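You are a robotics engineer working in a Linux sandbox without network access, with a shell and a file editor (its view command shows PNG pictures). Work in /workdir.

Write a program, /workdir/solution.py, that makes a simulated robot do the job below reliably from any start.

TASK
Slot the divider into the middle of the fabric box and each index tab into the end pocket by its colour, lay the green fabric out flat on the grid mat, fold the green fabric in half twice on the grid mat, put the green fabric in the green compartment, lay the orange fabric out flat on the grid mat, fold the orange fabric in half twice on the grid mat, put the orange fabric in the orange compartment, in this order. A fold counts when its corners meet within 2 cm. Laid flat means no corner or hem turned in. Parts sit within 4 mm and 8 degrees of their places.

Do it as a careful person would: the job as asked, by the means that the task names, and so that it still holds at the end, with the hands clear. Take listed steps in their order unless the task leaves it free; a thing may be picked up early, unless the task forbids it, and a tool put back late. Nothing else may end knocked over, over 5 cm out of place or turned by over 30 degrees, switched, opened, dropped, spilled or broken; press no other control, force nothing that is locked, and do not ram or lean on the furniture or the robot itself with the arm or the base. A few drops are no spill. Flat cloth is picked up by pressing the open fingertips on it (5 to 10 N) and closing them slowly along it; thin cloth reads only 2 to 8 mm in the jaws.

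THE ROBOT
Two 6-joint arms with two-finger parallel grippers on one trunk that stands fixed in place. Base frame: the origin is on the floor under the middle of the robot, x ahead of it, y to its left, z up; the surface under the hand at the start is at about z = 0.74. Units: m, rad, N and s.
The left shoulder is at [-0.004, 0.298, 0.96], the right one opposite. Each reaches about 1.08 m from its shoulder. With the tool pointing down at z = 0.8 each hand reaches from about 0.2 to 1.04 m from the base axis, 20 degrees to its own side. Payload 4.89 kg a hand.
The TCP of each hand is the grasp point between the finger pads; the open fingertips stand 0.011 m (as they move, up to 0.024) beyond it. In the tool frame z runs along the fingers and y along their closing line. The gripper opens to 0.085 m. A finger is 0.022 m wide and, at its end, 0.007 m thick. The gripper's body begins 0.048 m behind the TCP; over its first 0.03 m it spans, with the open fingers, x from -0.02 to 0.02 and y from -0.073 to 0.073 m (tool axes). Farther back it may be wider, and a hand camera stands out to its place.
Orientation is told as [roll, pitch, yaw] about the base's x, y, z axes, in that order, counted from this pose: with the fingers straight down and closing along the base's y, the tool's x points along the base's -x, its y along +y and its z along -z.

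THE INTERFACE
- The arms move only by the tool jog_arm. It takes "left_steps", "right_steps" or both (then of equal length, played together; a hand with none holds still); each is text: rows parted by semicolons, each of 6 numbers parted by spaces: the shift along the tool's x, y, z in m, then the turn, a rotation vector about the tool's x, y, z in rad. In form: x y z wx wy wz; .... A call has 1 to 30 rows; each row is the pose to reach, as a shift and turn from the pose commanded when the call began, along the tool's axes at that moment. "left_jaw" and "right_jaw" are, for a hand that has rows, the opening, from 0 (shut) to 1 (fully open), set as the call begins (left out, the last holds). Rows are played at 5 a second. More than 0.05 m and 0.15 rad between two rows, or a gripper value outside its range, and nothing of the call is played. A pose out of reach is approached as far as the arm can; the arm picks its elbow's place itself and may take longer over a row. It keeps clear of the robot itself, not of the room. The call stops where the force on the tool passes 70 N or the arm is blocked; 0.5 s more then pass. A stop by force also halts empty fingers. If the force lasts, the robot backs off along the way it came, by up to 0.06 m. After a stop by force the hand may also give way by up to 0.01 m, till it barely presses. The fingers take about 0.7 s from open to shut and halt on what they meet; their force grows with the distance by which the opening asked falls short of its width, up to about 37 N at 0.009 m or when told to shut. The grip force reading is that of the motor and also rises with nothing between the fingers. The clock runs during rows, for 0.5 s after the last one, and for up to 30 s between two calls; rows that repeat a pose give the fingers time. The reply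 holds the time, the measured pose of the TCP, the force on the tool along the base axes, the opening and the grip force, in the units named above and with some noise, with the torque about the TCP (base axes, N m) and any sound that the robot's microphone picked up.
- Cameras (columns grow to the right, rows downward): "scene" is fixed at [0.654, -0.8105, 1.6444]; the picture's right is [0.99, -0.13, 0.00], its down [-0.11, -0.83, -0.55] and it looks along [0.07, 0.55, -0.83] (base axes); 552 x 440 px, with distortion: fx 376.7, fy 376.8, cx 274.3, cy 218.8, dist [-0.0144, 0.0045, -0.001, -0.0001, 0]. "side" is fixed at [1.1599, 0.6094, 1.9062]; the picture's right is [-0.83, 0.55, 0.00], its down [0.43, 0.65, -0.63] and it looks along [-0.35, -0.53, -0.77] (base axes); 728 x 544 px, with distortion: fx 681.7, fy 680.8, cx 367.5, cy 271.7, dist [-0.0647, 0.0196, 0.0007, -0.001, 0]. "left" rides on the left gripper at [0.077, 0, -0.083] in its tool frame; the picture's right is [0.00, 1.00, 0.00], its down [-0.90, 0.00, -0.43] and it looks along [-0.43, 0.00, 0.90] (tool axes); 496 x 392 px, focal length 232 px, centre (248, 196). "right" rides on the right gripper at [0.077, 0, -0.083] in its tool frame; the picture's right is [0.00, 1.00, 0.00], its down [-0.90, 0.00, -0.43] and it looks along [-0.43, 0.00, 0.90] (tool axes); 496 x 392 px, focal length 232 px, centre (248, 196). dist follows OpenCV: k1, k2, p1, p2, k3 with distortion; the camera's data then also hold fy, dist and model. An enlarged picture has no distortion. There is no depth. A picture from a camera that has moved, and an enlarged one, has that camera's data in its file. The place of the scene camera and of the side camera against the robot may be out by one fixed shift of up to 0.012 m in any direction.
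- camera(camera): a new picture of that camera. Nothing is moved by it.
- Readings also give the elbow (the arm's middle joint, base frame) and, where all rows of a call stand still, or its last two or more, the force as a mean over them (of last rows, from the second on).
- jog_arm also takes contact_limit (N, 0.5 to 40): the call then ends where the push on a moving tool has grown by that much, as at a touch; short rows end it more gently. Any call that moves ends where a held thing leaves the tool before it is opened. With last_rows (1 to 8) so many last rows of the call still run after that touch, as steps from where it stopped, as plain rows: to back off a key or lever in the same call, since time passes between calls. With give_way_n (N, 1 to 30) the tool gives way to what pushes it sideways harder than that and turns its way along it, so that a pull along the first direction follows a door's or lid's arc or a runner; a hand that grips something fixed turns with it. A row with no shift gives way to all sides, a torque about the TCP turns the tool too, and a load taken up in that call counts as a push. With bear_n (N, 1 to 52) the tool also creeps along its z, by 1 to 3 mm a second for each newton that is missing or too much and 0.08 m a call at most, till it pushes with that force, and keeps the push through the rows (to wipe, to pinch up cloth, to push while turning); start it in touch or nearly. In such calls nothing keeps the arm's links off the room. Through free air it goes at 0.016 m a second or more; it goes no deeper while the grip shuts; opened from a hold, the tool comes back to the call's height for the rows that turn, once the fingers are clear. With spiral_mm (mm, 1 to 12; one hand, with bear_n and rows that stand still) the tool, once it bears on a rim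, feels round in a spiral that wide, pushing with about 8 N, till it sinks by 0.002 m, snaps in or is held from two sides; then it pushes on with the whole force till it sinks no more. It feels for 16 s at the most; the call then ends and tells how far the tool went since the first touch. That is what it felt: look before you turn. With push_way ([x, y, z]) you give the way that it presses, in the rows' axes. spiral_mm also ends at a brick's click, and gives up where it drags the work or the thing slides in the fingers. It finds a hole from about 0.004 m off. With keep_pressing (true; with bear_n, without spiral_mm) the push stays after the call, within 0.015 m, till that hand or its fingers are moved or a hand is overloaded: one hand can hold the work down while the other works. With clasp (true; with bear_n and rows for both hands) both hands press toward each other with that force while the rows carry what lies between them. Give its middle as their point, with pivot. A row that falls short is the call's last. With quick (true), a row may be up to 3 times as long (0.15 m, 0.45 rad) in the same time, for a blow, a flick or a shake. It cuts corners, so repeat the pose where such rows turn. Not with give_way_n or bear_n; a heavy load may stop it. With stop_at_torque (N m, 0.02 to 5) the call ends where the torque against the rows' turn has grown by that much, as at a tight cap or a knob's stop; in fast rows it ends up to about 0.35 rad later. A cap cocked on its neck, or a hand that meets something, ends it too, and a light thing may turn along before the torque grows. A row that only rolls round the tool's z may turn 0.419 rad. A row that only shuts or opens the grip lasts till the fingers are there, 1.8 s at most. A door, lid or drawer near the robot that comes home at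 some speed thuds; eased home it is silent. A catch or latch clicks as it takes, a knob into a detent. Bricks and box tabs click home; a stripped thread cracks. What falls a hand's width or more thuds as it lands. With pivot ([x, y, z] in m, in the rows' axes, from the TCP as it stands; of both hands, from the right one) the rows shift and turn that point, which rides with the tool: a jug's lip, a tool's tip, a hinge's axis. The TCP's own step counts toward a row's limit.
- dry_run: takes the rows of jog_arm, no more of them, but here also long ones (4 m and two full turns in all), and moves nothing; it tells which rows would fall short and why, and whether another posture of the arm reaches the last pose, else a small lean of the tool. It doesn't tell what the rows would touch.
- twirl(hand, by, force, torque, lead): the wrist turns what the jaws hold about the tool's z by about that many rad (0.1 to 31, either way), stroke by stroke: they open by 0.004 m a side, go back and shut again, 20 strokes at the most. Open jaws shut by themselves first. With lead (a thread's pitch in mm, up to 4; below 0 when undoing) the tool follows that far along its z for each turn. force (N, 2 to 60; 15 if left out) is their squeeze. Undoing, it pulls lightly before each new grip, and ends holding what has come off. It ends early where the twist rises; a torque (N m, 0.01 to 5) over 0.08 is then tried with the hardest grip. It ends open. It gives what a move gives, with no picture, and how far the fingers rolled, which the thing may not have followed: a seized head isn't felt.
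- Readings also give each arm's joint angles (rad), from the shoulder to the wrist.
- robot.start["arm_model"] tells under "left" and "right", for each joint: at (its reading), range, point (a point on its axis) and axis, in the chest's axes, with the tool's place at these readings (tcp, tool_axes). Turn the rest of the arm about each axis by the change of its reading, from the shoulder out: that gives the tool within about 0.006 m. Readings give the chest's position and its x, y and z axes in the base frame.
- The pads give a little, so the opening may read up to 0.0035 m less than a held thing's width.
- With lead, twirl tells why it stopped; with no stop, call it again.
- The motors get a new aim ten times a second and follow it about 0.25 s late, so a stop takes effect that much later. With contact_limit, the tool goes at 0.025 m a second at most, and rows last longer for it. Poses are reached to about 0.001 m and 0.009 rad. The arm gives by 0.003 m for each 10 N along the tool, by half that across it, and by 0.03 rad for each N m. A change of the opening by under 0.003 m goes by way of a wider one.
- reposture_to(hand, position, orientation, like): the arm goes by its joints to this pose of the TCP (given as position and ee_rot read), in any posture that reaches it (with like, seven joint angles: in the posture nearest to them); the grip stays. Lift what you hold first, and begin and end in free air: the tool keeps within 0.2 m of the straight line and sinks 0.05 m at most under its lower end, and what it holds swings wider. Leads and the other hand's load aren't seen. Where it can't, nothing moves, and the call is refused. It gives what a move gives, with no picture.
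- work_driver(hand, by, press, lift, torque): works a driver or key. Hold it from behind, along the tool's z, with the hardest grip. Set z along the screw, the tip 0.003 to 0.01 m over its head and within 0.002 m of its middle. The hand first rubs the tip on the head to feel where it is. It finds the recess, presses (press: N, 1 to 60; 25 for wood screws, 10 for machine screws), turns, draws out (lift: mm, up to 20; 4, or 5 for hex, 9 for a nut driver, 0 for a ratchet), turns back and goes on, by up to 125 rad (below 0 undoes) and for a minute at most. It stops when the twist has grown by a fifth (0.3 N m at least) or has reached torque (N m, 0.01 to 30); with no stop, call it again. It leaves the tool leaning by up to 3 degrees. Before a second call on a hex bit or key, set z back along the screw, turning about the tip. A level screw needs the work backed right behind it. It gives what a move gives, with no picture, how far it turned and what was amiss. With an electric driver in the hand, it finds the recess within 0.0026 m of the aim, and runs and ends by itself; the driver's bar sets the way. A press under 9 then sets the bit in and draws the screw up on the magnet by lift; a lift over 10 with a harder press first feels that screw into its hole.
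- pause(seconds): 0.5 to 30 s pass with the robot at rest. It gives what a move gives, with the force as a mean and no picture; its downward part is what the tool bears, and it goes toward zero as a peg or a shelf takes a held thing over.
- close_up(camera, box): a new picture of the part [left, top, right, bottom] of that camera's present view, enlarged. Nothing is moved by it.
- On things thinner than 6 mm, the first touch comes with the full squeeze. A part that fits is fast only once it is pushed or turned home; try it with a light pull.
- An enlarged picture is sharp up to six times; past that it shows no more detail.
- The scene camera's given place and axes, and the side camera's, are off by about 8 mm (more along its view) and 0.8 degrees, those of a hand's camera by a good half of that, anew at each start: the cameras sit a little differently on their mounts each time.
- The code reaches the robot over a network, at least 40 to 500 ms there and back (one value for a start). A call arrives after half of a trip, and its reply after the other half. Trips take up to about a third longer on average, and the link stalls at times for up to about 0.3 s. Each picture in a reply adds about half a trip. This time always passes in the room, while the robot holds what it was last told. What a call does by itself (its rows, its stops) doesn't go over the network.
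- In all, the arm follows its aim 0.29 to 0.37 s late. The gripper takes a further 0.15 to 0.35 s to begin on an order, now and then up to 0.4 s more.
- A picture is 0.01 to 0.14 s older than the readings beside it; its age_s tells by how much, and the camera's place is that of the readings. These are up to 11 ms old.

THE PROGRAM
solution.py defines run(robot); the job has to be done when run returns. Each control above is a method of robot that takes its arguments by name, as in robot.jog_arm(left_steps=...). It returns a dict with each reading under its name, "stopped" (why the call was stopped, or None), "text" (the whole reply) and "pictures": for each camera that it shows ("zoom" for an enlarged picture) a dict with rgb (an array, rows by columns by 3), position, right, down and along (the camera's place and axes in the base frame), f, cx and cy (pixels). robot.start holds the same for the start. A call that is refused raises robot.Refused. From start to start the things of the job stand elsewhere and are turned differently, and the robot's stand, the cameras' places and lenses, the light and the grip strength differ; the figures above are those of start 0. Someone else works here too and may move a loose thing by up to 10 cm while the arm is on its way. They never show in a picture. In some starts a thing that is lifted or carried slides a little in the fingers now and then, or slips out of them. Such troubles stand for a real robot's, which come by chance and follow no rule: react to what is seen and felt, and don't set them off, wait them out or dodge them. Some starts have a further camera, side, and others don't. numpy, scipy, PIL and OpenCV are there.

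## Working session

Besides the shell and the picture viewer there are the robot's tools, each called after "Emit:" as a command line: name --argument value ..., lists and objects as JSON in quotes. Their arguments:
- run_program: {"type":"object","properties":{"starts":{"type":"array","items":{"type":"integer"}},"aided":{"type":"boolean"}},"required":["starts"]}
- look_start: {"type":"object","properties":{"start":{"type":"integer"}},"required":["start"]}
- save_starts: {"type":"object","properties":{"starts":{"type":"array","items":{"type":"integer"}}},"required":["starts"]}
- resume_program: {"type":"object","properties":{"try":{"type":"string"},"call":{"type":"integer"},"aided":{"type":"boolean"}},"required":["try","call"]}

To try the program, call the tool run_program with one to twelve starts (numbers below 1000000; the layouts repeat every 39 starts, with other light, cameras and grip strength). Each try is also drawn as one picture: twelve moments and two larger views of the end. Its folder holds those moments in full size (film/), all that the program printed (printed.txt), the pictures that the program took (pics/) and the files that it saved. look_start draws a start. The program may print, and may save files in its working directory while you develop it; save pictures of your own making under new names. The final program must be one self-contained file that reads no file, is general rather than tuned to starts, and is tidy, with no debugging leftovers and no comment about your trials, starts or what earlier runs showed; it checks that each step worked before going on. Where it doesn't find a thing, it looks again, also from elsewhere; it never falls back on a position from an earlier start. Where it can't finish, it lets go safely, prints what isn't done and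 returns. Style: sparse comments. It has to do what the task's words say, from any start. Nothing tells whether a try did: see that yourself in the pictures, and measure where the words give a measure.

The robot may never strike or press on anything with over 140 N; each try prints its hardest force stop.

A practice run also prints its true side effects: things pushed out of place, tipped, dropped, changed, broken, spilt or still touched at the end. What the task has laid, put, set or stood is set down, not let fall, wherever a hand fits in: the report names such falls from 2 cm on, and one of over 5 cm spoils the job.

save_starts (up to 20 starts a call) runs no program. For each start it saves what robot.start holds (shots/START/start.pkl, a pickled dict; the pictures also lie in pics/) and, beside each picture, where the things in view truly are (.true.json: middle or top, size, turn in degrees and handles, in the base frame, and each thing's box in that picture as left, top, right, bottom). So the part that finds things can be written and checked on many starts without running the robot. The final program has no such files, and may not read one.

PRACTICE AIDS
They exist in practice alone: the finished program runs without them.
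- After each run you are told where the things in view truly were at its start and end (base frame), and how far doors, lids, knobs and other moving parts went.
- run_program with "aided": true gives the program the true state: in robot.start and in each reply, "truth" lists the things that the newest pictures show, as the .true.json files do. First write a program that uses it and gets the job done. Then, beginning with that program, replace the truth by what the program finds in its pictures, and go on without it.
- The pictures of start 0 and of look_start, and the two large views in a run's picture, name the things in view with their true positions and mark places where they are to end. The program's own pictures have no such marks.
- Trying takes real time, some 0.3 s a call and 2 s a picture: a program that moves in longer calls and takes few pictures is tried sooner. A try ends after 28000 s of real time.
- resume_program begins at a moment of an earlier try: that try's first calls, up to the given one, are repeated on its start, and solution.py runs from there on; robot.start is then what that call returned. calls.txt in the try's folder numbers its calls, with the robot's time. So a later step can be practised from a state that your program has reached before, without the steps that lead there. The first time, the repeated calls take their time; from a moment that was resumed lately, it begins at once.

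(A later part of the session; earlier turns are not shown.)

```bash
cd /workdir && cat src/38_fitter.py
```

```text
# ---------------------------------------------------------------- fitting the divider and the tabs

NAMES = {'brown': 'divider', 'green': 'green index tab', 'orange': 'orange index tab'}
SEATS = {'brown': (0.0, 0.0, 0.006), 'green': (-0.1775, 0.0, 0.022), 'orange': (0.1775, 0.0, 0.022)}
RIM = 0.05
LANDING = (0.0, 0.03, 0.11)
Hold = collections.namedtuple('Hold', 'frame width flat')


def hold(fingers, closing, tip, width, flat=False):
    """The tool's frame in a part's frame, with the fingertips at a point; 'flat' is for a part that lies."""
    R = tool_frame(fingers, closing)
    return Hold(Frame(tip - np.interp(width, [0.02, 0.036, 0.052], [FINGERTIP, 0.0235, 0.021]) * R[:, 2], R), width, flat)


def holds(name):
    """The holds in which a part can be slotted in, the most upright first."""
    width, thick, top = PARTS[name].high * [2, 2, 1]
    leans = [(np.sin(lean), np.cos(lean)) for lean in np.radians(np.arange(0, 51, 5))]
    by_faces = [hold([k * s, 0, -c], [0, side, 0], [0.012 * k * s, 0, top - 0.021 + 0.011 * s], thick)
                for s, c in leans[:8 if name == 'brown' else None] for k in ((1, -1) if s else (1,)) for side in (1, -1)]
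    if name == 'brown':
        return by_faces
    by_edges = [hold([0, s, -c], [-1, 0, 0], [0, min(0.012 * s, 0.004), top - 0.018 + 0.011 * s], width) for s, c in leans]
    return by_edges + by_faces + [hold([0, 1, -1], [-1, 0, 0], [0, -0.0058, top - 0.017], width, True)]


def lifts(name):
    """Holds from all sides, which only serve to lift a part out of an awkward place."""
    shape, (across, normal, _), found = PARTS[name], np.eye(3), []
    if name == 'brown':
        bars = [(np.array([x, 0, height / 2]), UP, height) for x, height in ((0.058, 0.044), (-0.058, 0.044), (0.0, 0.066))]
    else:
        bars = [(shape.middle + s * np.cross(normal, axis), axis, (shape.high - shape.low) @ axis) for s in (0.0, 0.013, -0.013) for axis in (across, UP)]
    for (middle, axis, width), angle, side in itertools.product(bars, np.radians(np.arange(0, 360, 15)), (1, -1)):
        fingers = turn(angle * normal) @ UP
        entry = shape.cast(middle - 0.2 * fingers, fingers[None])[0][0] - 0.2
        found.append(hold(fingers, side * normal, middle + (entry + 0.019) * fingers, 2 * shape.high[1]))
        fingers = turn(angle * axis) @ normal
        if abs(fingers[1]) > 0.7:
            found.append(hold(fingers, side * axis, middle + np.sign(fingers[1]) * (shape.high[1] - 0.011 * abs(np.sin(angle))) * normal, width, True))
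        elif name != 'brown':
            found += [hold(fingers, side * axis, middle + 0.003 * fingers + s * normal, width) for s in (0.0, 0.007, -0.007)]
    return found


HOLDS = {name: holds(name) for name in PARTS}
ACROSS = [hold([0, 1, 0], [0, 0, side], [0.058 * k, 0.003, 0.022], 0.044, True) for k in (1, -1) for side in (1, -1)]


def alike(name, frame):
    """The frames in which a part looks the same."""
    frames = [frame] if name == 'brown' else [frame, frame.nudged([0, 0, PARTS[name].high[2], np.pi, 0, 0])]
    return [Frame(frame.p, R) for frame in frames for R in (frame.R, flipped(frame.R))]


class Fitter:
    """Takes the divider and the tabs to their seats in the box."""

    def __init__(self, cell):
        self.cell, self.body, self.eyes = cell, cell.body, cell.eyes
        self.racked, self.drawn = set(PARTS), np.zeros(2)
        self.held = None

    def tool(self, hand):
        return Frame(*self.body.pose(hand))

    def seats(self, name):
        return alike(name, self.cell.box.holding(Frame.flat(SEATS[name], np.pi / 2)))[:2]

    def is_seated(self, name):
        middle = PARTS[name].middle
        return any(norm(seat.place(middle) - frame.place(middle)) < 0.005 and norm(rotvec(seat.R.T @ frame.R)) < 0.14
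                   for seat in self.seats(name) for frame in alike(name, self.cell.parts[name]))

    def refit(self, views, name, frame, spread):
        """A resting part's frame, and how sure that is."""
        racks = {name: frame} if name in self.racked and frame.R[2, 2] > 0.9 else self.cell.racks
        others = self.cell.scene(name, hands=len(views) == 1) + [(RACKS[slot], place) for slot, place in racks.items()]
        frame, share = fit(views, PARTS[name], frame, spread, np.geomspace(max(spread[0], 0.003), 0.001, 4), others)
        return settled(PARTS[name], frame), share

    def record(self, name, frame):
        """Notes where a part is; while it is in the rack, the rack's empty slots move along."""
        racks = self.cell.racks
        self.cell.parts[name] = frame
        if name in self.racked:
            if name in racks and name == min(self.racked):
                frame = max(alike(name, frame)[:2], key=lambda frame: frame.R[:, 0] @ racks[name].R[:, 0])
                racks.update({slot: frame.holding(racks[name].relative(racks[slot])) for slot in set(racks) - self.racked})
            racks[name] = frame

    def look_round(self, near, ways):
        """Close views of a place from those of the given sides that the hand can get to."""
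        views = []
        for swing, tilt in ways:
            with contextlib.suppress(Trouble):
                views.append(self.cell.view_of(near + 0.025 * UP, swing, tilt, 0.3, size=0.13))
        return views

    def inspect(self, name, near):
        """Looks for the rack at a place; notes the parts in it and tells whether the named one is among them."""
        views, found = self.look_round(near, ((0.6, 0.75), (-0.6, 0.75))), set()
        for part in sorted(self.racked) if views else ():
            fits = [self.refit(views, part, frame, (0.008, 0.006, 0.1, 0.15)) for frame in spot_part(views, part, near, 0.16)]
            frame, share = max(fits, key=lambda option: option[1], default=(None, 0.0))
            note('inspect', part, np.round([s for _, s in fits], 2), frame and (frame.place(PARTS[part].middle), round(np.degrees(bearing(frame.R[:, 0]))), frame.R[2].round(2)))
            if share > 0.55:
                self.record(part, frame)
                found.add(part)
        return name in found

    def search(self, name, near):
        """A fallen part's likeliest frame at a place, and how sure that is."""
        cell = self.cell
        views = self.look_round(near, np.array([(0.6, 0.65), (0.0, 0.15), (-0.6, 0.65)]) + cell.chance.uniform(-0.1, 0.1, (3, 2)) * [2, 1])
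        if len(views) < 2:
            return None, 0.0
        search = Search(views, name, cell.obstacles(name), near)
        frames = search.best(cell.chance, 0.13)
        best = max(frames, key=search.score)
        known = [frame for frame in (self.seats(name)[0], cell.racks.get(name)) if frame and norm(frame.p - near) < 0.13]
        fits = [self.refit(views, name, frame, (0.006, 0.005, 0.1, 0.1)) for frame in frames + known]
        note('search', name, near[:2], np.round([search.score(f) for f in frames], 2), [(round(float(s), 2), round(float(search.score(f)), 2)) for f, s in fits])
        frame, share = max((option for option in fits if search.score(option[0]) > search.score(best) - 0.3), key=lambda option: option[1], default=(None, 0.0))
        return (frame, search.score(best) + 0.3) if share > 0.6 else (best, search.score(best))

    def places(self, name, views):
        """Where to look for a part: where it last was, then wherever its colour shows, and in the box."""
        cell, tried = self.cell, []
        for attempt in range(-1, 4):
            if attempt < 0:
                frames = [cell.parts.pop(name)] if name in cell.parts else []
            else:
                frames = spot_part(views if views and not attempt else cell.overview(attempt), name, cell.mat.p, 0.5)[:3]
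                frames[1:1] = [cell.box.nudged([0.6 * SEATS[name][0], 0, 0, 0, 0, 0])] * (name not in self.racked)
            for near in (at_height(frame.place(PARTS[name].middle), cell.mat.p[2]) for frame in frames):
                if all(norm(near - place) > 0.07 for place in tried):
                    tried.append(near)
                    yield near

    def locate(self, name, views=()):
        if name in self.racked and any(self.inspect(name, near) for near in self.places(name, views)):
            return
        self.racked.discard(name)
        frame, sure = None, 0.55
        for near in itertools.islice(self.places(name, views), 8):
            found, score = self.search(name, near)
            middle = found and at_height(found.place(PARTS[name].middle), near[2])
            if score > 0.55 and (score < 0.85 or norm(middle - near) > 0.08):
                found, score = max((found, score), self.search(name, middle), key=lambda option: option[1])
            if score > sure:
                frame, sure = found, score
            if sure > 0.85:
                break
        if frame is None:
            raise Trouble('the %s was not found' % NAMES[name])
        note('located', name, (1000 * self.cell.box.local(frame.place(PARTS[name].middle))).round(), frame.R[2].round(2), '%.2f' % sure, truly(self, name, frame))
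        self.cell.parts[name] = frame

    def reaches(self, hand, tool, rise, spare=0.004):
        arm = self.body.arms[hand]
        return all(arm.solve(tool.p + spare * arm.outward(tool.p) + z * UP, tool.R) is not None for z in (0.0, rise))

    def above(self, hand, tool):
        """Where the hand waits, and looks, before it grips."""
        p = tool.p - 0.045 * tool.R[:, 2] + 0.025 * UP
        return self.body.in_reach(hand, at_height(p, max(p[2], self.cell.mat.p[2] + 0.115)), tool.R)

    def can_take(self, hand, name, start, way, rise=0.025):
        tool, opening = start.holding(way.frame), way.width + 0.022
        return (way.flat == (abs(start.R[2, 1]) > 0.7) and tool.R[2, 2] < -0.5 and self.reaches(hand, tool, rise)
                and all(self.cell.clear(tool.p - s * tool.R[:, 2], tool.R, opening, name) for s in (0.0, 0.02))
                and self.body.arms[hand].solve(*self.above(hand, tool)) is not None)

    def ways_to_take(self, hand, name, options, rise=0.025):
        for way, start in itertools.product(options, alike(name, self.cell.parts[name])):
            if self.can_take(hand, name, start, way, rise):
                yield start, way

    def seat_for(self, hand, name, grip, like):
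        """Of a part's two seats, the one in reach that takes the least turning; None if neither is in reach."""
        for seat in sorted(self.seats(name), key=lambda seat: -seat.R[:, 0] @ like.R[:, 0]):
            if self.reaches(hand, seat.holding(grip), RIM + 0.004 - SEATS[name][2]):
                return seat
        return None

    def last_look(self, name, frame):
        """A part's frame as the waiting hand sees it; one in the rack has to show clearly."""
        view = self.eyes.look('right', frame.place(PARTS[name].corners), 0.03)
        for spread in ((0.0015, 0.0005, 0.005, 0.02), (0.006, 0.0005, 0.01, 0.06)):
            seen, share = self.refit([view], name, frame, spread)
            note('last look', name, (1000 * frame.local(seen.p)).round(1), '%.2f' % share)
            if share > 0.4:
                return seen
        if name in self.racked:
            raise Trouble('the %s is no longer where it was' % NAMES[name])
        return frame

    def take(self, hand, name, start, way):
        """Looks once more from close by, then grips the part; gives the tool's frame in the part's."""
        body, above = self.body, self.above(hand, start.holding(way.frame))
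        body.travel({hand: above, other(hand): self.cell.park(other(hand))}, {hand: min(way.width + 0.022, FULL_OPEN)})
        seen = self.last_look(name, start) if hand == 'right' else start
        tool = seen.holding(way.frame)
        if way.flat:
            tool.p[2] += 0.002
        body.move(hand, tool.p - 0.032 * tool.R[:, 2], tool.R, 0.12)
        if body.move(hand, *tool.pose, 0.025, contact_limit=8):
            body.move(hand, *above, 0.1)
            raise Trouble('something is in the way of the fingers at the %s' % NAMES[name])
        body.settle(hand, *tool.pose)
        self.held = hand, name, way.width
        pressing = {'bear_n': 3} if way.flat else {}
        if way.flat:
            body.stay([hand], 4, **pressing)
        body.stay([hand], 5, 0.0, **pressing)
        note('gripped', body.width(hand), body.force(hand), np.degrees(np.arccos(min(-tool.R[2, 2], 1))).round())
        if not self.holds():
            self.release()
            raise Trouble('the fingers missed the %s' % NAMES[name])
        return seen.relative(self.tool(hand))

    def holds(self):
        hand, _, width = self.held
        return max(width - 0.007, 0.001) < self.body.width(hand) < width + 0.004

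    def check_hold(self):
        if not self.holds():
            raise Trouble('the %s is not in the fingers' % NAMES[self.held[1]])

    def carry(self, route, speed=0.15):
        stopped = self.body.sweep({self.held[0]: route}, speed)
        self.cell.parts[self.held[1]] = Frame(self.tool(self.held[0]).p, np.eye(3))
        self.check_hold()
        if stopped:
            raise Trouble(stopped)

    def lift(self):
        """Draws the part straight up, then over its neighbours."""
        hand, name, _ = self.held
        p, R = self.body.pose(hand)
        self.racked.discard(name)
        self.carry([(p + 0.022 * UP, R)], 0.06)
        self.carry([self.body.in_reach(hand, p + 0.08 * UP, R)])

    def release(self):
        (hand, _, width), self.held = self.held, None
        self.body.stay([hand], 5, max(width, self.body.width(hand)) + 0.016)
        p, R = self.body.pose(hand)
        self.body.sweep({hand: [(p - 0.03 * R[:, 2], R), self.body.in_reach(hand, p - 0.045 * R[:, 2] + 0.03 * UP, R)]}, 0.12)

    def set_down(self, R=None):
        """Lowers whatever is still held onto the mat and opens the fingers."""
        if self.held:
            body, (hand, name, _) = self.body, self.held
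            p, Q = body.pose(hand)
            if name not in self.racked and body.width(hand) > 0.001:
                over = body.in_reach(hand, self.cell.mat.place(LANDING), Q if R is None else R)
                with contextlib.suppress(Trouble):
                    self.carry([body.in_reach(hand, at_height(p, max(p[2], over[0][2] + 0.04)), Q)])
                    body.travel({other(hand): self.cell.park(other(hand))})
                    self.carry([raised(over, 0.04), over])
                    body.move(hand, *raised(over, -0.1), 0.025, contact_limit=4)
            self.release()

    def laying(self, hand, grip):
        """How to turn the hand so that the part comes to lie flat on the mat; None if it cannot."""
        over, options = self.cell.mat.place(LANDING), []
        for yaw, side in itertools.product(np.arange(8) * np.pi / 4, (1, -1)):
            R = turn(yaw * UP) @ tool_frame(self.body.arms['right'].outward(over), side * UP) @ grip.R
            R = turn(unit(np.cross(UP, R[:, 2])) * max(np.arccos(np.clip(-R[2, 2], -1, 1)) - 0.7, 0)) @ R
            if self.reaches(hand, Frame(over - 0.09 * UP, R), 0.13):
< truncated lines 276-277 >
...0], default=(0, None))[1]

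    def fetch(self, name):
        """Lays a fallen part on the mat by any hold that is to be had; tells whether there is one."""
        start, middle = self.cell.parts[name], PARTS[name].middle
        tip = lambda way: way.frame.place([0, 0, FINGERTIP])
        awkward = lambda way: start.holding(way.frame).R[2, 2] + 3 * norm(tip(way) - middle) + 20 * abs(tip(way)[1]) * (not way.flat)
        for way, hand in itertools.product(sorted(lifts(name), key=awkward), HANDS[::-1]):
            if (way.flat or start.place(tip(way))[2] > self.cell.mat.p[2] + 0.012) and self.can_take(hand, name, start, way):
                note('fetch', hand, way.width, way.flat, (1000 * (tip(way) - middle)).round())
                grip = self.take(hand, name, start, way)
                self.lift()
                self.set_down(self.laying(hand, grip))
                return True
        return False

    def ways_out(self, name):
        """Level shifts that nothing blocks, by how well they bring a fallen part into the open and toward the mat."""
        cell, shape, frame = self.cell, PARTS[name], self.cell.parts[name]
        middle, rim, moves = frame.place(shape.middle), frame.place(shape.middle + Outline(shape).rim), []
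        chart, tops = skyline(cell.obstacles(name), at_height(middle, cell.mat.p[2]))
        gaps = ndimage.distance_transform_edt(tops < cell.mat.p[2] + 0.012) * chart.step
        far = np.linalg.norm(chart.points - cell.mat.p, axis=2)
        wave, nearness = far < far.min() + 0.02, np.zeros(far.shape)
        for _ in range(130):
            wave = morph(wave, cv2.MORPH_DILATE, 2) & (gaps > 0.024)
            nearness += 2 * chart.step * wave
        sunk = lambda shift: np.maximum(sample(tops, chart.cell(rim + shift), 0) - rim[:, 2] - 0.004, 0).sum()
        for angle, length in itertools.product(np.arange(24) * np.pi / 12, np.arange(0.02, 0.16, 0.01)):
            shift = length * heading(angle)
            if max(sunk(s * shift) for s in np.linspace(0.1, 1, 19)) <= sunk(0.0):
                room = np.minimum(sample(gaps, chart.cell(rim + shift), 0), 0.05)
                moves.append((room.min() + room.mean() - 0.05 * length + 0.6 * sample(nearness, chart.cell(middle + shift[None]), 0)[0], shift))
        return [shift for _, shift in sorted(moves, key=lambda move: -move[0])]

    def drag(self, name):
        """Presses the shut fingertips on a fallen part and slides it; tells whether there is a way to."""
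        body, cell, shape, frame = self.body, self.cell, PARTS[name], self.cell.parts[name]
        middle, outline, lies = frame.place(shape.middle), Outline(shape), abs(frame.R[2, 1]) > 0.7
        points = sorted(frame.place(shape.middle + (outline.face if lies else outline.rim)), key=lambda p: norm(p - middle) - 3 * p[2] * (not lies))
        for shift, point, hand in itertools.product(self.ways_out(name)[:60:5], points[:20:2], HANDS[::-1]):
            out = body.arms[hand].outward(point)
            for lean, yaw in itertools.product(np.arange(0.0, 0.8, 0.12), (0.0, 1.6, -1.6, 3.0)):
                R = turn(lean * np.cross(out, UP)) @ leaning(turn(yaw * UP) @ np.cross(UP, out))
                p = point + (0.003 + 0.011 * abs(R[2, 0])) * UP - FINGERTIP * R[:, 2]
                if all(self.reaches(hand, Frame(p + s * shift, R), 0.02) and cell.clear(p + s * shift, R, 0.0, name) for s in (0.0, 1.0, 0.5)):
                    note('drag', hand, (1000 * cell.box.local(point)).round(), (1000 * shift @ cell.box.R).round(), lean, yaw)
                    pressing = {'bear_n': 4, 'push_way': (-UP @ R).round(3).tolist()}
                    body.travel({hand: self.above(hand, Frame(p, R)), other(hand): cell.park(other(hand))}, {hand: 0.0})
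                    body.move(hand, p + 0.01 * UP, R, 0.08)
                    body.stay([hand], 8, **pressing)
                    p = body.pose(hand)[0]
                    body.play({hand: [(p + s * shift, R) for s in eased(5 + int(norm(shift) / 0.007))]}, **pressing)
                    body.move(hand, *self.above(hand, self.tool(hand)), 0.1)
                    cell.parts[name] = Frame(frame.p + shift, frame.R)
                    return True
        return False

    def watch_from(self, hand, pose, target):
        """Where the free hand's camera sees the target crosswise to the view of the hand that holds it."""
        watcher, options = other(hand), []
        sight = level(target - Frame(*pose).holding(self.eyes.mounts[hand]).p)
        for swing, tilt in itertools.product(np.arange(-1.8, 1.9, 0.2), (0.9, 1.05)):
            view = self.cell.viewpoint(watcher, target, swing, tilt, 0.33)
            if self.body.room({hand: pose, watcher: view}) > 0.05:
                across = abs(np.cross(level(view[1][:, 2]), sight)[2])
                options.append((min(across, 0.85) - 0.05 * abs(swing) - 0.1 * tilt, view))
        if not options:
            raise Trouble('the box is out of sight')
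        return max(options, key=lambda option: option[0])[1]

    def gauge(self, hand, name, guess):
        """A part's frame against the box, from both hands' cameras; None if the box is no longer there."""
        cell, shape, views = self.cell, PARTS[name], []
        around = np.vstack([guess.place(shape.corners), self.seats(name)[0].place(shape.corners)])
        others = cell.scene(name, hands=True)[1:]
        for camera in (hand, other(hand)):
            view = self.eyes.look(camera, around, 0.03 if name == 'brown' else 0.07)
            box, share = fit([view], BOX, cell.box, (0.004, 0.002, 0.006, 0.012), (0.008, 0.004, 0.002, 0.001), others + [(shape, guess)])
            note('register', camera, (1000 * cell.box.local(box.p)).round(1), '%.2f' % share)
            if share < 0.35:
                return None
            if camera == hand:
                cell.move_box(box)
            view.move_to(cell.box.holding(box.relative(view)))
            views.append(view)
        for reach in (0.006, 0.02):
            frame, share = fit(views, shape, guess, (reach, reach, 10 * reach, 0.03), (reach, 0.6 * reach, 0.002, 0.001), others + [(BOX, cell.box)])
            note('gauge', (1000 * guess.local(frame.p)).round(1), np.degrees(rotvec(guess.R.T @ frame.R)).round(1), (1000 * cell.box.local(frame.p)).round(1), '%.2f' % share)
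            if share > 0.5:
                return frame
        raise Trouble('the %s is not where it was expected' % NAMES[name])

    def hover(self, hand, name, grip):
        """Carries the part across the mat to just over its seat, with the other hand watching."""
        body, here = self.body, self.tool(hand)
        seat = self.seat_for(hand, name, grip, here.holding(grip.inverse()))
        if seat is None:
            raise Trouble('the seat of the %s is out of reach' % NAMES[name])
        over = raised(seat.holding(grip).pose, RIM - SEATS[name][2])
        body.travel({other(hand): self.watch_from(hand, over, seat.p + 0.04 * UP)})
        p, R = raised(over, 0.045)
        self.carry([body.in_reach(hand, p, R), body.in_reach(hand, p - 0.027 * UP, R)])

    def lower(self, hand, tool, height, outward):
        """Lowers the part from a height over its seat till it meets something; gives the height that is left.

        A tab passes outside the wall's top, then follows the wall into its pocket."""
        way = [(np.interp(z, [0.006, 0.008, 0.018, 0.022], [0.002, -0.0008, -0.0008, 0.0]), height - z)
               for z in np.r_[0.002, 0.004, 0.006, 0.007, np.arange(0.008, 0.0161, 0.002), np.linspace(0.019, height - 0.0005, int(height / 0.003) - 5)]]
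        self.body.settle(hand, tool.p + 0.002 * outward + height * UP, tool.R)
        left = height
        for limit in (5, 9):
            stopped = self.body.play({hand: [(tool.p + aside * outward + z * UP, tool.R) for aside, z in way if z < left]}, contact_limit=limit)
            left = self.body.pose(hand)[0][2] - tool.p[2]
            note('lower', (1000 * (self.body.pose(hand)[0] - tool.p) @ self.cell.box.R).round(1), self.body.force(hand), stopped and stopped[:160])
            self.check_hold()
            if left < 0.005:
                break
        return left

    def insert(self, hand, name, grip):
        body, cell, height = self.body, self.cell, RIM + 0.003 - SEATS[name][2]
        self.hover(hand, name, grip)
        for attempt in range(7):
            part = self.gauge(hand, name, self.tool(hand).holding(grip.inverse()))
            self.check_hold()
            if part is None:
                if not cell.spot_box([self.eyes.look(other(hand))]):
                    raise Trouble('the box is no longer where it was')
                self.carry([body.in_reach(hand, *raised(body.pose(hand), 0.04))])
                self.hover(hand, name, grip)
                continue
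            grip = part.relative(self.tool(hand))
            seat = max(self.seats(name), key=lambda seat: seat.R[:, 0] @ part.R[:, 0])
            tool = seat.nudged(np.r_[cell.chance.uniform(-0.001, 0.001, 2) * (attempt > 1), 0, 0, 0, 0]).holding(grip)
            if not self.reaches(hand, tool, height, -0.004):
                raise Trouble('the seat of the %s is out of reach' % NAMES[name])
            if self.lower(hand, tool, height, np.sign(SEATS[name][0]) * cell.box.R[:, 0]) < 0.012:
                self.release()
                cell.parts[name] = seat
                cell.parts[name] = self.gauge(hand, name, seat) or Frame(tool.p, seat.R)
                return
            self.carry([raised(body.pose(hand), height + 0.004 - body.pose(hand)[0][2] + tool.p[2])], 0.06)
        raise Trouble('the %s does not go into its seat' % NAMES[name])

    def meeting(self, name, way):
        """A frame over the mat in which the left hand can take the part from the right, and its hold."""
        for yaw, tilt, k, second in itertools.product((0.0, 0.3, -0.3), (0.8, 0.6, 1.0), (1, -1), HOLDS[name][:2]):
            up, back = (turn(yaw * UP) @ turn([angle, 0, 0]) @ UP for angle in (-tilt, np.pi / 2 - tilt))
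            frame = Frame(self.cell.mat.place([-0.05, 0.05 + 0.04 * k, 0.12]), np.column_stack([np.cross(up, back), -back, up]))
            poses = {'right': frame.holding(way.frame).pose, 'left': frame.holding(second.frame).pose}
            if self.body.room(poses) > -0.004 and self.seat_for('left', name, second.frame, frame):
                return frame, second
        return None

    def hand_over(self, name, grip, frame, way):
        body, tool = self.body, frame.holding(way.frame)
        body.travel({'right': frame.holding(grip).pose, 'left': (tool.p - 0.08 * tool.R[:, 2], tool.R)}, {'left': 0.03})
        body.settle('right', *frame.holding(grip).pose)
        self.check_hold()
        seen, share = fit([self.eyes.look('left', frame.place(PARTS[name].corners), 0.03)], PARTS[name], frame, (0.004, 0.004, 0.03, 0.03),
                          (0.008, 0.004, 0.002), self.cell.scene(name, hands=True)[-2:])
        note('meeting', (1000 * frame.local(seen.p)).round(1), '%.2f' % share)
        tool = (seen if share > 0.4 else frame).holding(way.frame)
        body.move('left', tool.p - 0.035 * tool.R[:, 2], tool.R, 0.1)
        blocked = body.move('left', *tool.pose, 0.025, contact_limit=5)
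        if not blocked:
            body.stay(['left'], 5, 0.0)
        note('handed', blocked, body.width('left'), body.force('left'))
        if blocked or abs(body.width('left') - way.width) > 0.004:
            body.move('left', tool.p - 0.08 * tool.R[:, 2], tool.R, 0.05, 0.03)
            raise Trouble('the left hand missed the %s' % NAMES[name])
        self.release()
        self.held = 'left', name, way.width
        body.travel({'right': self.cell.park('right')})
        self.carry([body.in_reach('left', self.cell.mat.place([0, 0.1, 0.15]), self.seat_for('left', name, way.frame, frame).holding(way.frame).R)])
        return way.frame

    def draw_rack(self):
        """Slides the rack nearer by one of its parts, no more than brings them all into reach."""
        cell = self.cell
        middle = np.mean([frame.p for frame in cell.racks.values()], axis=0)
        out = self.body.arms['right'].outward(middle)
        moves = itertools.product(np.arange(0.008, 0.038 - self.drawn[0], 0.005), np.arange(-0.36, 0.37, 0.06))
        for shift, swing in sorted((move for move in moves if abs(move[1] + self.drawn[1]) < 0.37), key=lambda move: np.hypot(move[0], 0.1 * move[1])):
            move = Frame.flat(middle - shift * out, swing).holding(Frame.flat(-middle, 0.0))
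            if all(any(self.reaches('right', move.holding(start).holding(way.frame), 0.025, 0.011) and self.seat_for('right', name, way.frame, start)
                       for way in HOLDS[name] if not way.flat for start in alike(name, cell.parts[name])[:2]) for name in self.racked):
                for name in sorted(self.racked):
                    for start, way in self.ways_to_take('right', name, HOLDS[name], 0.0):
                        note('draw', name, shift, swing)
                        self.take('right', name, start, way)
                        self.drawn += shift, swing
                        self.body.move('right', *move.holding(self.tool('right')).pose, 0.02, contact_limit=12)
                        self.release()
                        return
        raise Trouble('the rack is out of reach')

    def attempt(self, name):
        for start, way in self.ways_to_take('right', name, HOLDS[name]):
            if self.seat_for('right', name, way.frame, start):
                grip = self.take('right', name, start, way)
                self.lift()
                return self.insert('right', name, grip)
        for start, way in self.ways_to_take('right', name, ACROSS if name == 'brown' else ()):
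            if self.meeting(name, way):
                grip = self.take('right', name, start, way)
                self.lift()
                return self.insert('left', name, self.hand_over(name, grip, *self.meeting(name, way)))
        if name in self.racked:
            self.draw_rack()
        elif not self.fetch(name) and not self.drag(name):
            raise Trouble('the %s cannot be gripped where it is' % NAMES[name])

    def slot(self, name):
        cell, trouble = self.cell, None
        for attempt in range(12):
            if cell.box is None or trouble:
                views = cell.overview()
                cell.find_box(views)
                self.locate(name, views)
            elif attempt or name not in cell.parts:
                self.locate(name)
            try:
                trouble = None if self.is_seated(name) else self.attempt(name)
            except Trouble as failure:
                note('TROUBLE', failure)
                trouble = failure
                self.set_down()
            if not trouble and self.is_seated(name):
                return
        raise trouble or Trouble('the %s does not sit in its seat' % NAMES[name])
```

```bash
cd /workdir && cat src/00_core.py src/35_cell.py
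```

```text
"""Fits the divider and index tabs into the fabric box, then spreads, folds and stows both fabrics."""
import collections
import contextlib
import copy
import itertools

import cv2
import numpy as np
from scipy import ndimage
from scipy.optimize import least_squares
from scipy.spatial.transform import Rotation

HANDS = ('left', 'right')
UP = np.array([0.0, 0.0, 1.0])
TOOL_DOWN = np.diag([-1.0, 1.0, -1.0])
FULL_OPEN = 0.085
FINGERTIP = 0.0245


class Trouble(Exception):
    """A step that did not work."""


# ---------------------------------------------------------------- geometry

def unit(v):
    v = np.asarray(v, float)
    return v / max(np.linalg.norm(v), 1e-12)


def norm(v):
    return float(np.linalg.norm(v))


def turn(v):
    return cv2.Rodrigues(np.array(v, float))[0]


def rotvec(R):
    return Rotation.from_matrix(R).as_rotvec()


def heading(angle):
    return np.array([np.cos(angle), np.sin(angle), 0.0])


def bearing(v):
    return float(np.arctan2(v[1], v[0]))


def wrap(angle, period=2 * np.pi):
    return (angle + period / 2) % period - period / 2


def at_height(p, z):
    return np.array([p[0], p[1], z])


def level(v):
    return unit(at_height(v, 0.0))


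def tool_frame(fingers, closing):
    z = unit(fingers)
    y = unit(np.asarray(closing, float) - z * np.dot(closing, z))
    return np.column_stack([np.cross(y, z), y, z])


def leaning(closing, lean=0.0):
    """Fingers down and closing along a level line, leant about it away from the camera's side."""
    return tool_frame(-UP, closing) @ turn([0.0, -lean, 0.0])


def flipped(R):
    return R @ np.diag([-1.0, -1.0, 1.0])


def raised(pose, by):
    return pose[0] + by * UP, pose[1]


def other(hand):
    return HANDS[hand == 'left']


def eased(n):
    s = np.arange(1, n + 1) / n
    return s * s * (3 - 2 * s)


class Arm:
    """Kinematics of one arm, from the model in the start's readings."""
    JOINTS = [0, 1, 3, 4, 5, 6]
    LINKS = [0.075, 0.075, 0.065, 0.058, 0.05]
    HAND = np.array([[0, 0, 0.008, 0.016], [0, -0.028, -0.028, 0.018], [0, 0.028, -0.028, 0.018], [0, -0.048, -0.06, 0.023],
                     [0, 0.048, -0.06, 0.023], [0, 0, -0.085, 0.043], [0.077, 0, -0.088, 0.028], [-0.042, 0, -0.075, 0.024]])

    def __init__(self, model, chest, axes):
        axes = np.array(axes, float)
        self.at = np.array(model['at'])[self.JOINTS]
        self.limits = np.array(model['range'])[self.JOINTS]
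        self.points = np.array(model['point'])[self.JOINTS] @ axes + chest
        self.axes = np.array([unit(a) for a in np.array(model['axis'])[self.JOINTS] @ axes])
        self.tcp = np.array(model['tcp']) @ axes + chest
        self.R = (np.array(model['tool_axes']) @ axes).T
        self.base = self.points[0]
        self.hand_length = np.dot(self.tcp - self.points[4], self.R[:, 2])
        self.wrist = self.tcp - self.hand_length * self.R[:, 2]
        self.normal = self.axes[1]
        self.in_plane = UP + 1j * np.cross(self.normal, UP)
        self.senses = np.sign(np.r_[self.axes[0] @ UP, self.axes[1:4] @ self.normal, 1, 1])
        self.wrist_side = np.sign(np.cross(self.R[:, 2], self.normal) @ self.axes[4])
        self.sixth_by_fifth = np.cross(self.axes[4], self.axes[5])

    def forward(self, q):
        R, t, points, axes = np.eye(3), np.zeros(3), [], []
        for point, axis, change in zip(self.points, self.axes, q - self.at):
            points.append(R @ point + t)
            axes.append(R @ axis)
            Q = cv2.Rodrigues(axes[-1] * change)[0]
            R, t = Q @ R, Q @ (t - points[-1]) + points[-1]
        return R @ self.tcp + t, R @ self.R, np.array(points), np.array(axes)

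    def solve(self, p, R, spare=0.1, any_roll=False):
        """Joint angles for a pose in the arm's first posture, or None if a joint would be near its end."""
        wrist = p - self.hand_length * R[:, 2] - self.base
        offset = (self.wrist - self.base) @ self.normal / np.hypot(*wrist[:2])
        swing = bearing(wrist) + np.arccos(np.clip(offset, -1, 1)) - bearing(self.normal)
        back = turn(-swing * UP)
        pitch = np.angle(-1j * self.wrist_side * (back @ R[:, 2] @ self.in_plane) / (self.axes[4] @ self.in_plane))
        shoulder, upper, fore = np.diff(self.points[:4], axis=0) @ self.in_plane
        target = back @ wrist @ self.in_plane - shoulder + (self.points[3] - self.wrist) @ self.in_plane * np.exp(1j * pitch)
        cosine = (abs(target) ** 2 - abs(upper) ** 2 - abs(fore) ** 2) / abs(2 * upper * fore)
        if abs(cosine) > 1:
            return None
        elbow = np.copysign(np.arccos(cosine), np.angle(fore / upper)) - np.angle(fore / upper)
        lift = np.angle(target / (upper + fore * np.exp(1j * elbow)))
        rest = turn(-pitch * self.normal) @ back @ R @ self.R.T
        fifth, sixth = rest @ self.axes[5], self.axes[4] @ rest
        changes = [swing, lift, elbow, pitch - lift - elbow, np.arctan2(fifth @ self.sixth_by_fifth, fifth @ self.axes[5]),
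                   np.arctan2(sixth @ self.sixth_by_fifth, sixth @ self.axes[4])]
        middle = self.limits.mean(1)
        q = middle + wrap(self.at + self.senses * changes - middle)
        room = self.limits[:, 1] - middle - np.abs(q - middle)
        return q if room[:5 if any_roll else 6].min() > spare and room[2] > 2 * spare else None

    def outward(self, p):
        return level(p - self.base)

    def balls(self, p, R):
        """The forearm, wrist and hand at a pose as rows of centre and radius; None if out of reach."""
        q = self.solve(p, R)
        if q is None:
            return None
        joints = np.column_stack([np.vstack([self.forward(q)[2][2:5], p - np.outer([self.hand_length, 0.13], R[:, 2])]), self.LINKS])
        links = [np.linspace(a, b, 2 + int(norm(b - a) / 0.04)) for a, b in zip(joints, joints[1:])]
        return np.vstack(links + [np.column_stack([p + self.HAND[:, :3] @ R.T, self.HAND[:, 3]])])


# ---------------------------------------------------------------- motion

class Body:
    """The robot's readings and moves, in the base frame."""

    def __init__(self, robot):
        self.robot = robot
        self.now = start = robot.start
        self.jaws = {hand: FULL_OPEN for hand in HANDS}
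        self.arms = {h: Arm(start['arm_model'][h], start['chest position'], start['chest axes']) for h in HANDS}

    def pose(self, hand):
        R = Rotation.from_euler('xyz', self.now[hand + '_ee_rot']).as_matrix() @ TOOL_DOWN
        return np.array(self.now[hand + '_position']), R

    def joints(self, hand):
        return np.array(self.now[hand + '_joint angles'])[Arm.JOINTS]

    def width(self, hand):
        return self.now[hand + '_gripper_width']

    def force(self, hand):
        return np.array(self.now[hand + '_wrist_force'])

    def wait(self, seconds):
        self.now = self.robot.pause(seconds=seconds)

    def rows(self, hand, path):
        """Poses as the text of a jog, with no step longer than a row may be."""
        p0, R0 = p, R = self.pose(hand)
        rows = []
        for q, Q in path:
            shift, swing = q - p, rotvec(R.T @ Q)
            p, R = p + shift / max(norm(shift) / 0.049, 1), R @ turn(swing / max(norm(swing) / 0.148, 1))
            rows.append(' '.join('%.5f' % v for v in np.r_[R0.T @ (p - p0), rotvec(R0.T @ R)]))
        return ';'.join(rows)

    def play(self, paths, jaws=None, **options):
        """Plays a list of poses for each hand; returns why it was stopped, if it was."""
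        first, length = 0, max(len(path) for path in paths.values())
        paths = {hand: path + path[-1:] * (length - len(path)) for hand, path in paths.items()}
        while first < length:
            for hand, path in paths.items():
                options[hand + '_steps'] = self.rows(hand, path[first:first + 30])
                if jaws and hand in jaws:
                    self.jaws[hand] = jaws[hand]
                    options[hand + '_jaw'] = float(np.clip(jaws[hand] / FULL_OPEN, 0, 1))
            self.now = self.robot.jog_arm(**options)
            stopped = self.now['stopped']
            if stopped and 'left the tool' in stopped and all(self.jaws[hand] for hand in paths):
                first += max(1, int(np.argmin([sum(norm(path[i][0] - self.pose(hand)[0]) for hand, path in paths.items())
                                               for i in range(first, min(first + 30, length))])))
            elif stopped:
                return stopped
            else:
                first += 30
        return None

    def leg(self, hand, start, goal):
        """A straight line between poses, as a function of 0..1; a large turn goes the wrist's way."""
        (p0, R0), (p, R), arm = start, goal, self.arms[hand]
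        w = rotvec(R0.T @ R)
        first, last = (arm.solve(p0, R0, spare=-0.1), arm.solve(p, R)) if norm(w) > 0.5 else (None, None)
        if first is None or last is None:
            return lambda s: (p0 + s * (p - p0), R0 @ turn(s * w))
        return lambda s: (p0 + s * (p - p0), arm.forward(first + s * (last - first))[1])

    def sweep(self, routes, speed=0.22, jaws=None, ease=False, **options):
        """Takes each hand through its list of poses, in step with the other."""
        legs, lengths = [], []
        here = {hand: self.pose(hand) for hand in routes}
        for i in range(max(len(route) for route in routes.values())):
            goals = {hand: route[min(i, len(route) - 1)] for hand, route in routes.items()}
            legs.append({hand: self.leg(hand, here[hand], goals[hand]) for hand in routes})
            here, rows = goals, 0.01
            for leg in legs[-1].values():
                poses = [leg(s) for s in np.linspace(0, 1, 7)]
                for (p, R), (q, Q) in zip(poses, poses[1:]):
                    rows = max(rows, 6 * norm(q - p) / (0.2 * speed), 6 * norm(rotvec(R.T @ Q)) / 0.135)
            lengths.append(rows if ease else np.ceil(rows))
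        ends = np.r_[0, np.cumsum(lengths)]
        times = ends[-1] * eased(int(np.ceil(1.5 * ends[-1]))) if ease else np.arange(1, ends[-1] + 1)
        index = np.clip(np.searchsorted(ends, times) - 1, 0, len(legs) - 1)
        paths = {hand: [legs[i][hand]((t - ends[i]) / lengths[i]) for i, t in zip(index, times)] for hand in routes}
        return self.play(paths, jaws, **options)

    def move(self, hand, p, R=None, speed=0.22, jaw=None, **options):
        goal = np.asarray(p, float), self.pose(hand)[1] if R is None else R
        return self.sweep({hand: [goal]}, speed, None if jaw is None else {hand: jaw}, **options)

    def travel(self, goals, jaws=None):
        """Takes the hands through free air, by the way that best keeps the arms apart."""
        here = {hand: self.pose(hand) for hand in HANDS}
        there = {**here, **goals}
        apart = lambda poses: {h: (p + 0.04 * UP - 0.09 * self.arms[h].outward(p), R) if h in goals else (p, R)
                               for h, (p, R) in poses.items()}
        enough, best = min(0.04, self.room(here) - 0.003, self.room(there) - 0.003), (-np.inf, None)
        for way in ([there], [apart(here), there], [apart(there), there], [apart(here), apart(there), there]):
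            legs = [{hand: self.leg(hand, a[hand], b[hand]) for hand in HANDS} for a, b in zip([here] + way, way)]
            room = min(self.room({hand: leg[hand](s) for hand in HANDS}) for leg in legs for s in (0.2, 0.4, 0.6, 0.8))
            best = max(best, (room, way), key=lambda option: option[0])
            if room >= enough:
                break
        stopped = self.sweep({hand: [poses[hand] for poses in best[1]] for hand in goals}, jaws=jaws)
        if stopped or not all(self.is_at(hand, *goal) for hand, goal in goals.items()):
            raise Trouble(stopped or 'an arm fell short')

    def is_at(self, hand, p, R):
        q, Q = self.pose(hand)
        return norm(q - p) < 0.012 and norm(rotvec(R.T @ Q)) < 0.06

    def stay(self, hands, rows=3, jaw=None, **options):
        jaws = None if jaw is None else {h: jaw for h in hands}
        return self.play({h: [self.pose(h)] * rows for h in hands}, jaws, **options)

    def settle(self, hand, p, R):
        """Makes up for what a longer move has missed."""
        for _ in range(3):
            q, Q = self.pose(hand)
            if norm(q - p) < 0.0004 and norm(rotvec(R.T @ Q)) < 0.003:
                return
            self.move(hand, p, R, 0.06)

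    def in_reach(self, hand, p, R):
        """The pose leant outward no more than the reach asks."""
        arm = self.arms[hand]
        for lean in np.arange(0.0, 0.8, 0.05):
            Q = turn(lean * np.cross(arm.outward(p), UP)) @ R
            if arm.solve(p + 0.008 * arm.outward(p), Q) is not None:
                return p, Q
        return p, R

    def room(self, poses):
        """The gap between the arms with both hands at these poses; negative if one is out of reach."""
        left, right = (self.arms[hand].balls(*poses[hand]) for hand in HANDS)
        if left is None or right is None:
            return -1.0
        return float((np.linalg.norm(left[:, None, :3] - right[:, :3], axis=2) - left[:, 3:] - right[:, 3]).min())


# ---------------------------------------------------------------- the table

class Cell:
    """The robot, and what it has seen on the table."""

    def __init__(self, robot):
        self.body = Body(robot)
        self.eyes = Eyes(self.body)
        self.chance = np.random.default_rng(0)
        self.mat = self.box = self.brink = None
        self.parts, self.racks = {}, {}

    def park(self, hand):
        return at_height(self.body.arms[hand].base + [0.44, -0.3 if hand == 'left' else -0.08, 0], TABLE_GUESS + 0.31), TOOL_DOWN

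    def viewpoint(self, hand, target, swing, tilt, distance, roll=0.0):
        """The pose from which a hand's camera looks outward and down at a target."""
        ahead = turn(swing * UP) @ self.body.arms[hand].outward(target)
        return self.eyes.aimed(hand, target, ahead * np.sin(tilt) - UP * np.cos(tilt), distance, turn(roll * UP) @ np.cross(UP, ahead))

    def view_of(self, target, swing, tilt, distance, roll=0.0, size=None):
        """A picture of a target by the right hand, from as near the given direction as it can get."""
        for less, more in ((1.0, 0.0), (0.7, 0.1), (0.4, 0.2), (0.0, 0.3), (0.0, 0.6)):
            poses = {'right': self.viewpoint('right', target, swing * less, min(tilt + more, 1.1), distance, roll * less), 'left': self.park('left')}
            if self.body.room(poses) > 0.03:
                self.body.travel(poses, dict.fromkeys(HANDS, FULL_OPEN))
                return self.eyes.look('right', size and [target], size)
        raise Trouble('a place is out of sight')

    def touch(self, point):
        """The height of the table at a point, by feel."""
        body, (p, R) = self.body, (at_height(point, TABLE_GUESS + FINGERTIP), leaning(np.cross(UP, self.body.arms['right'].outward(point))))
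        body.travel({'right': (p + 0.07 * UP, R)}, {'right': 0.02})
        body.move('right', p + 0.012 * UP, R, 0.12)
        for _ in range(4):
            body.stay(['right'], 7, bear_n=6)
            if body.force('right')[2] > 4:
                height = body.pose('right')[0][2] - FINGERTIP
                body.move('right', p + 0.07 * UP, R)
                return height
        raise Trouble('the table was not felt')

    def find_mat(self):
        """Finds the mat, and by it the colour casts of the cameras and the seat of the right one."""
        eyes, mat = self.eyes, spot_mat(self.eyes.first.values())
        for y in (0.0, -0.3, 0.2, None):
            if mat:
                break
            if y is None:
                raise Trouble('the mat was not found')
            mat = spot_mat([self.view_of(np.array([0.7, y, TABLE_GUESS]), 0.0, 0.3, 0.5)] + [eyes.look(camera) for camera in eyes.fixed])
        table = self.touch(mat.p)
        note('table %.4f' % table)
        views = [self.view_of(mat.p, 0.0, 0.09, 0.42)]
        mat = spot_mat(views) or mat
        mat.p[2] = table
        eyes.white['right'] = views[0].white = table_white(views[0], mat)
        eyes.white['left'] = table_white(eyes.look('left'), mat)
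        if any(eyes.white[hand] is None for hand in HANDS):
            raise Trouble('the table round the mat was not seen')
        views += [self.view_of(mat.p, *way) for way in ((1.05, 0.26, 0.33, -2.45), (-1.2, 0.26, 0.36, 2.6), (0.0, 0.44, 0.34, 2.6))]
        self.mat, eyes.seats['right'] = calibrate(views, mat)
        self.brink = table_edge(views, self.mat)
        note('mat', self.mat.p, np.degrees(bearing(self.mat.R[:, 0])), eyes.seats['right'], self.brink, eyes.white)

    def overview(self, attempt=0):
        """Two wide views of the table; further attempts look farther round the mat."""
        u, v = ((0.06, -0.03), (0.1, -0.25), (0.08, 0.2), (-0.1, -0.1))[attempt % 4]
        return [self.view_of(self.mat.place([u, v, 0]), swing, 0.5, 0.5) for swing in (0.6, -0.6)]

    def scene(self, but=None, hands=False):
        """The solid things, each as a shape and a frame."""
        things = [(BOX, self.box)] if self.box and but != 'box' else []
        things += [(PARTS[name], frame) for name, frame in self.parts.items() if name != but]
        return things + [(hand_shape(self.body.width(hand)), Frame(*self.body.pose(hand))) for hand in HANDS if hands]

    def obstacles(self, but=None):
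        return self.scene(but) + [(RACKS[name], frame) for name, frame in self.racks.items()]

    def spot_box(self, views):
        """Looks for the box in these views, first where it last was; what is in it moves along."""
        for frame in ([self.box] if self.box else []) + spot_box(views, self.mat.p[2]):
            frame, share = fit(views, BOX, frame, (0.02, 0.001, 0.003, 0.05), (0.02, 0.01, 0.005, 0.0025, 0.0015), self.scene('box'))
            note('box', frame.p, np.degrees(bearing(frame.R[:, 0])).round(1), '%.2f' % share)
            if share > 0.4:
                self.move_box(frame)
                return True
        return False

    def move_box(self, frame):
        for name, part in self.parts.items():
            if self.box and (np.abs(self.box.local(part.p)) < BOX.high + 0.002).all():
                self.parts[name] = frame.holding(self.box.relative(part))
        self.box = frame

    def find_box(self, views=()):
        if not self.spot_box(views) and not any(self.spot_box(self.overview(attempt)) for attempt in (2, 0, 1)):
            raise Trouble('the box was not found')

    def find_heap(self, colour):
        """Roughly where a fabric lies."""
        chart = Chart(self.mat.p + 0.01 * UP, (0.4, 0.65), 0.004, bearing(self.mat.R[:, 0]))
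        for attempt in (1, 0, 3):
            for view in self.overview(attempt):
                mask = (chart.draw(view, dyed(view, colour)) > 0.4) & self.free(chart.points)
                for blob in blobs(morph(morph(mask, cv2.MORPH_CLOSE, 3), cv2.MORPH_OPEN, 4), 250):
                    if 0.2 < mask[blob].mean() < 0.97:
                        return chart.points[blob].mean(0)
        raise Trouble('the %s fabric was not found' % colour)

    def free(self, points):
        """Where a fabric may lie: on the mat's side of the box, and off the rack."""
        free = self.box.local(points)[..., 1] * np.sign(self.box.local(self.mat.p)[1]) > BOX.high[1] + 0.003
        for name, frame in self.racks.items():
            free &= (np.abs(frame.local(points)[..., :2]) > RACKS[name].high[:2]).any(-1)
        return free

    def clear(self, p, R, opening=0.034, but=None):
        """Whether a hand at this pose keeps off the solid things, and with all but its fingers off the table."""
        fingers = [[0, k * (opening / 2 + out), z, r] for k in (1, -1) for out, z, r in ((0.012, -0.03, 0.018), (0.002, -0.006, 0.011), (0.002, 0.009, 0.011))]
        balls = np.vstack([Arm.HAND[1:], [0, 0, -0.15, 0.05], fingers])
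        centres, radii = p + balls[:, :3] @ R.T, balls[:, 3]
        if (centres[:-6, 2] - radii[:-6]).min() < self.mat.p[2] + 0.004:
            return False
        return all((shape.distance(frame.local(centres)) > radii + 0.002).all() for shape, frame in self.obstacles(but))
```

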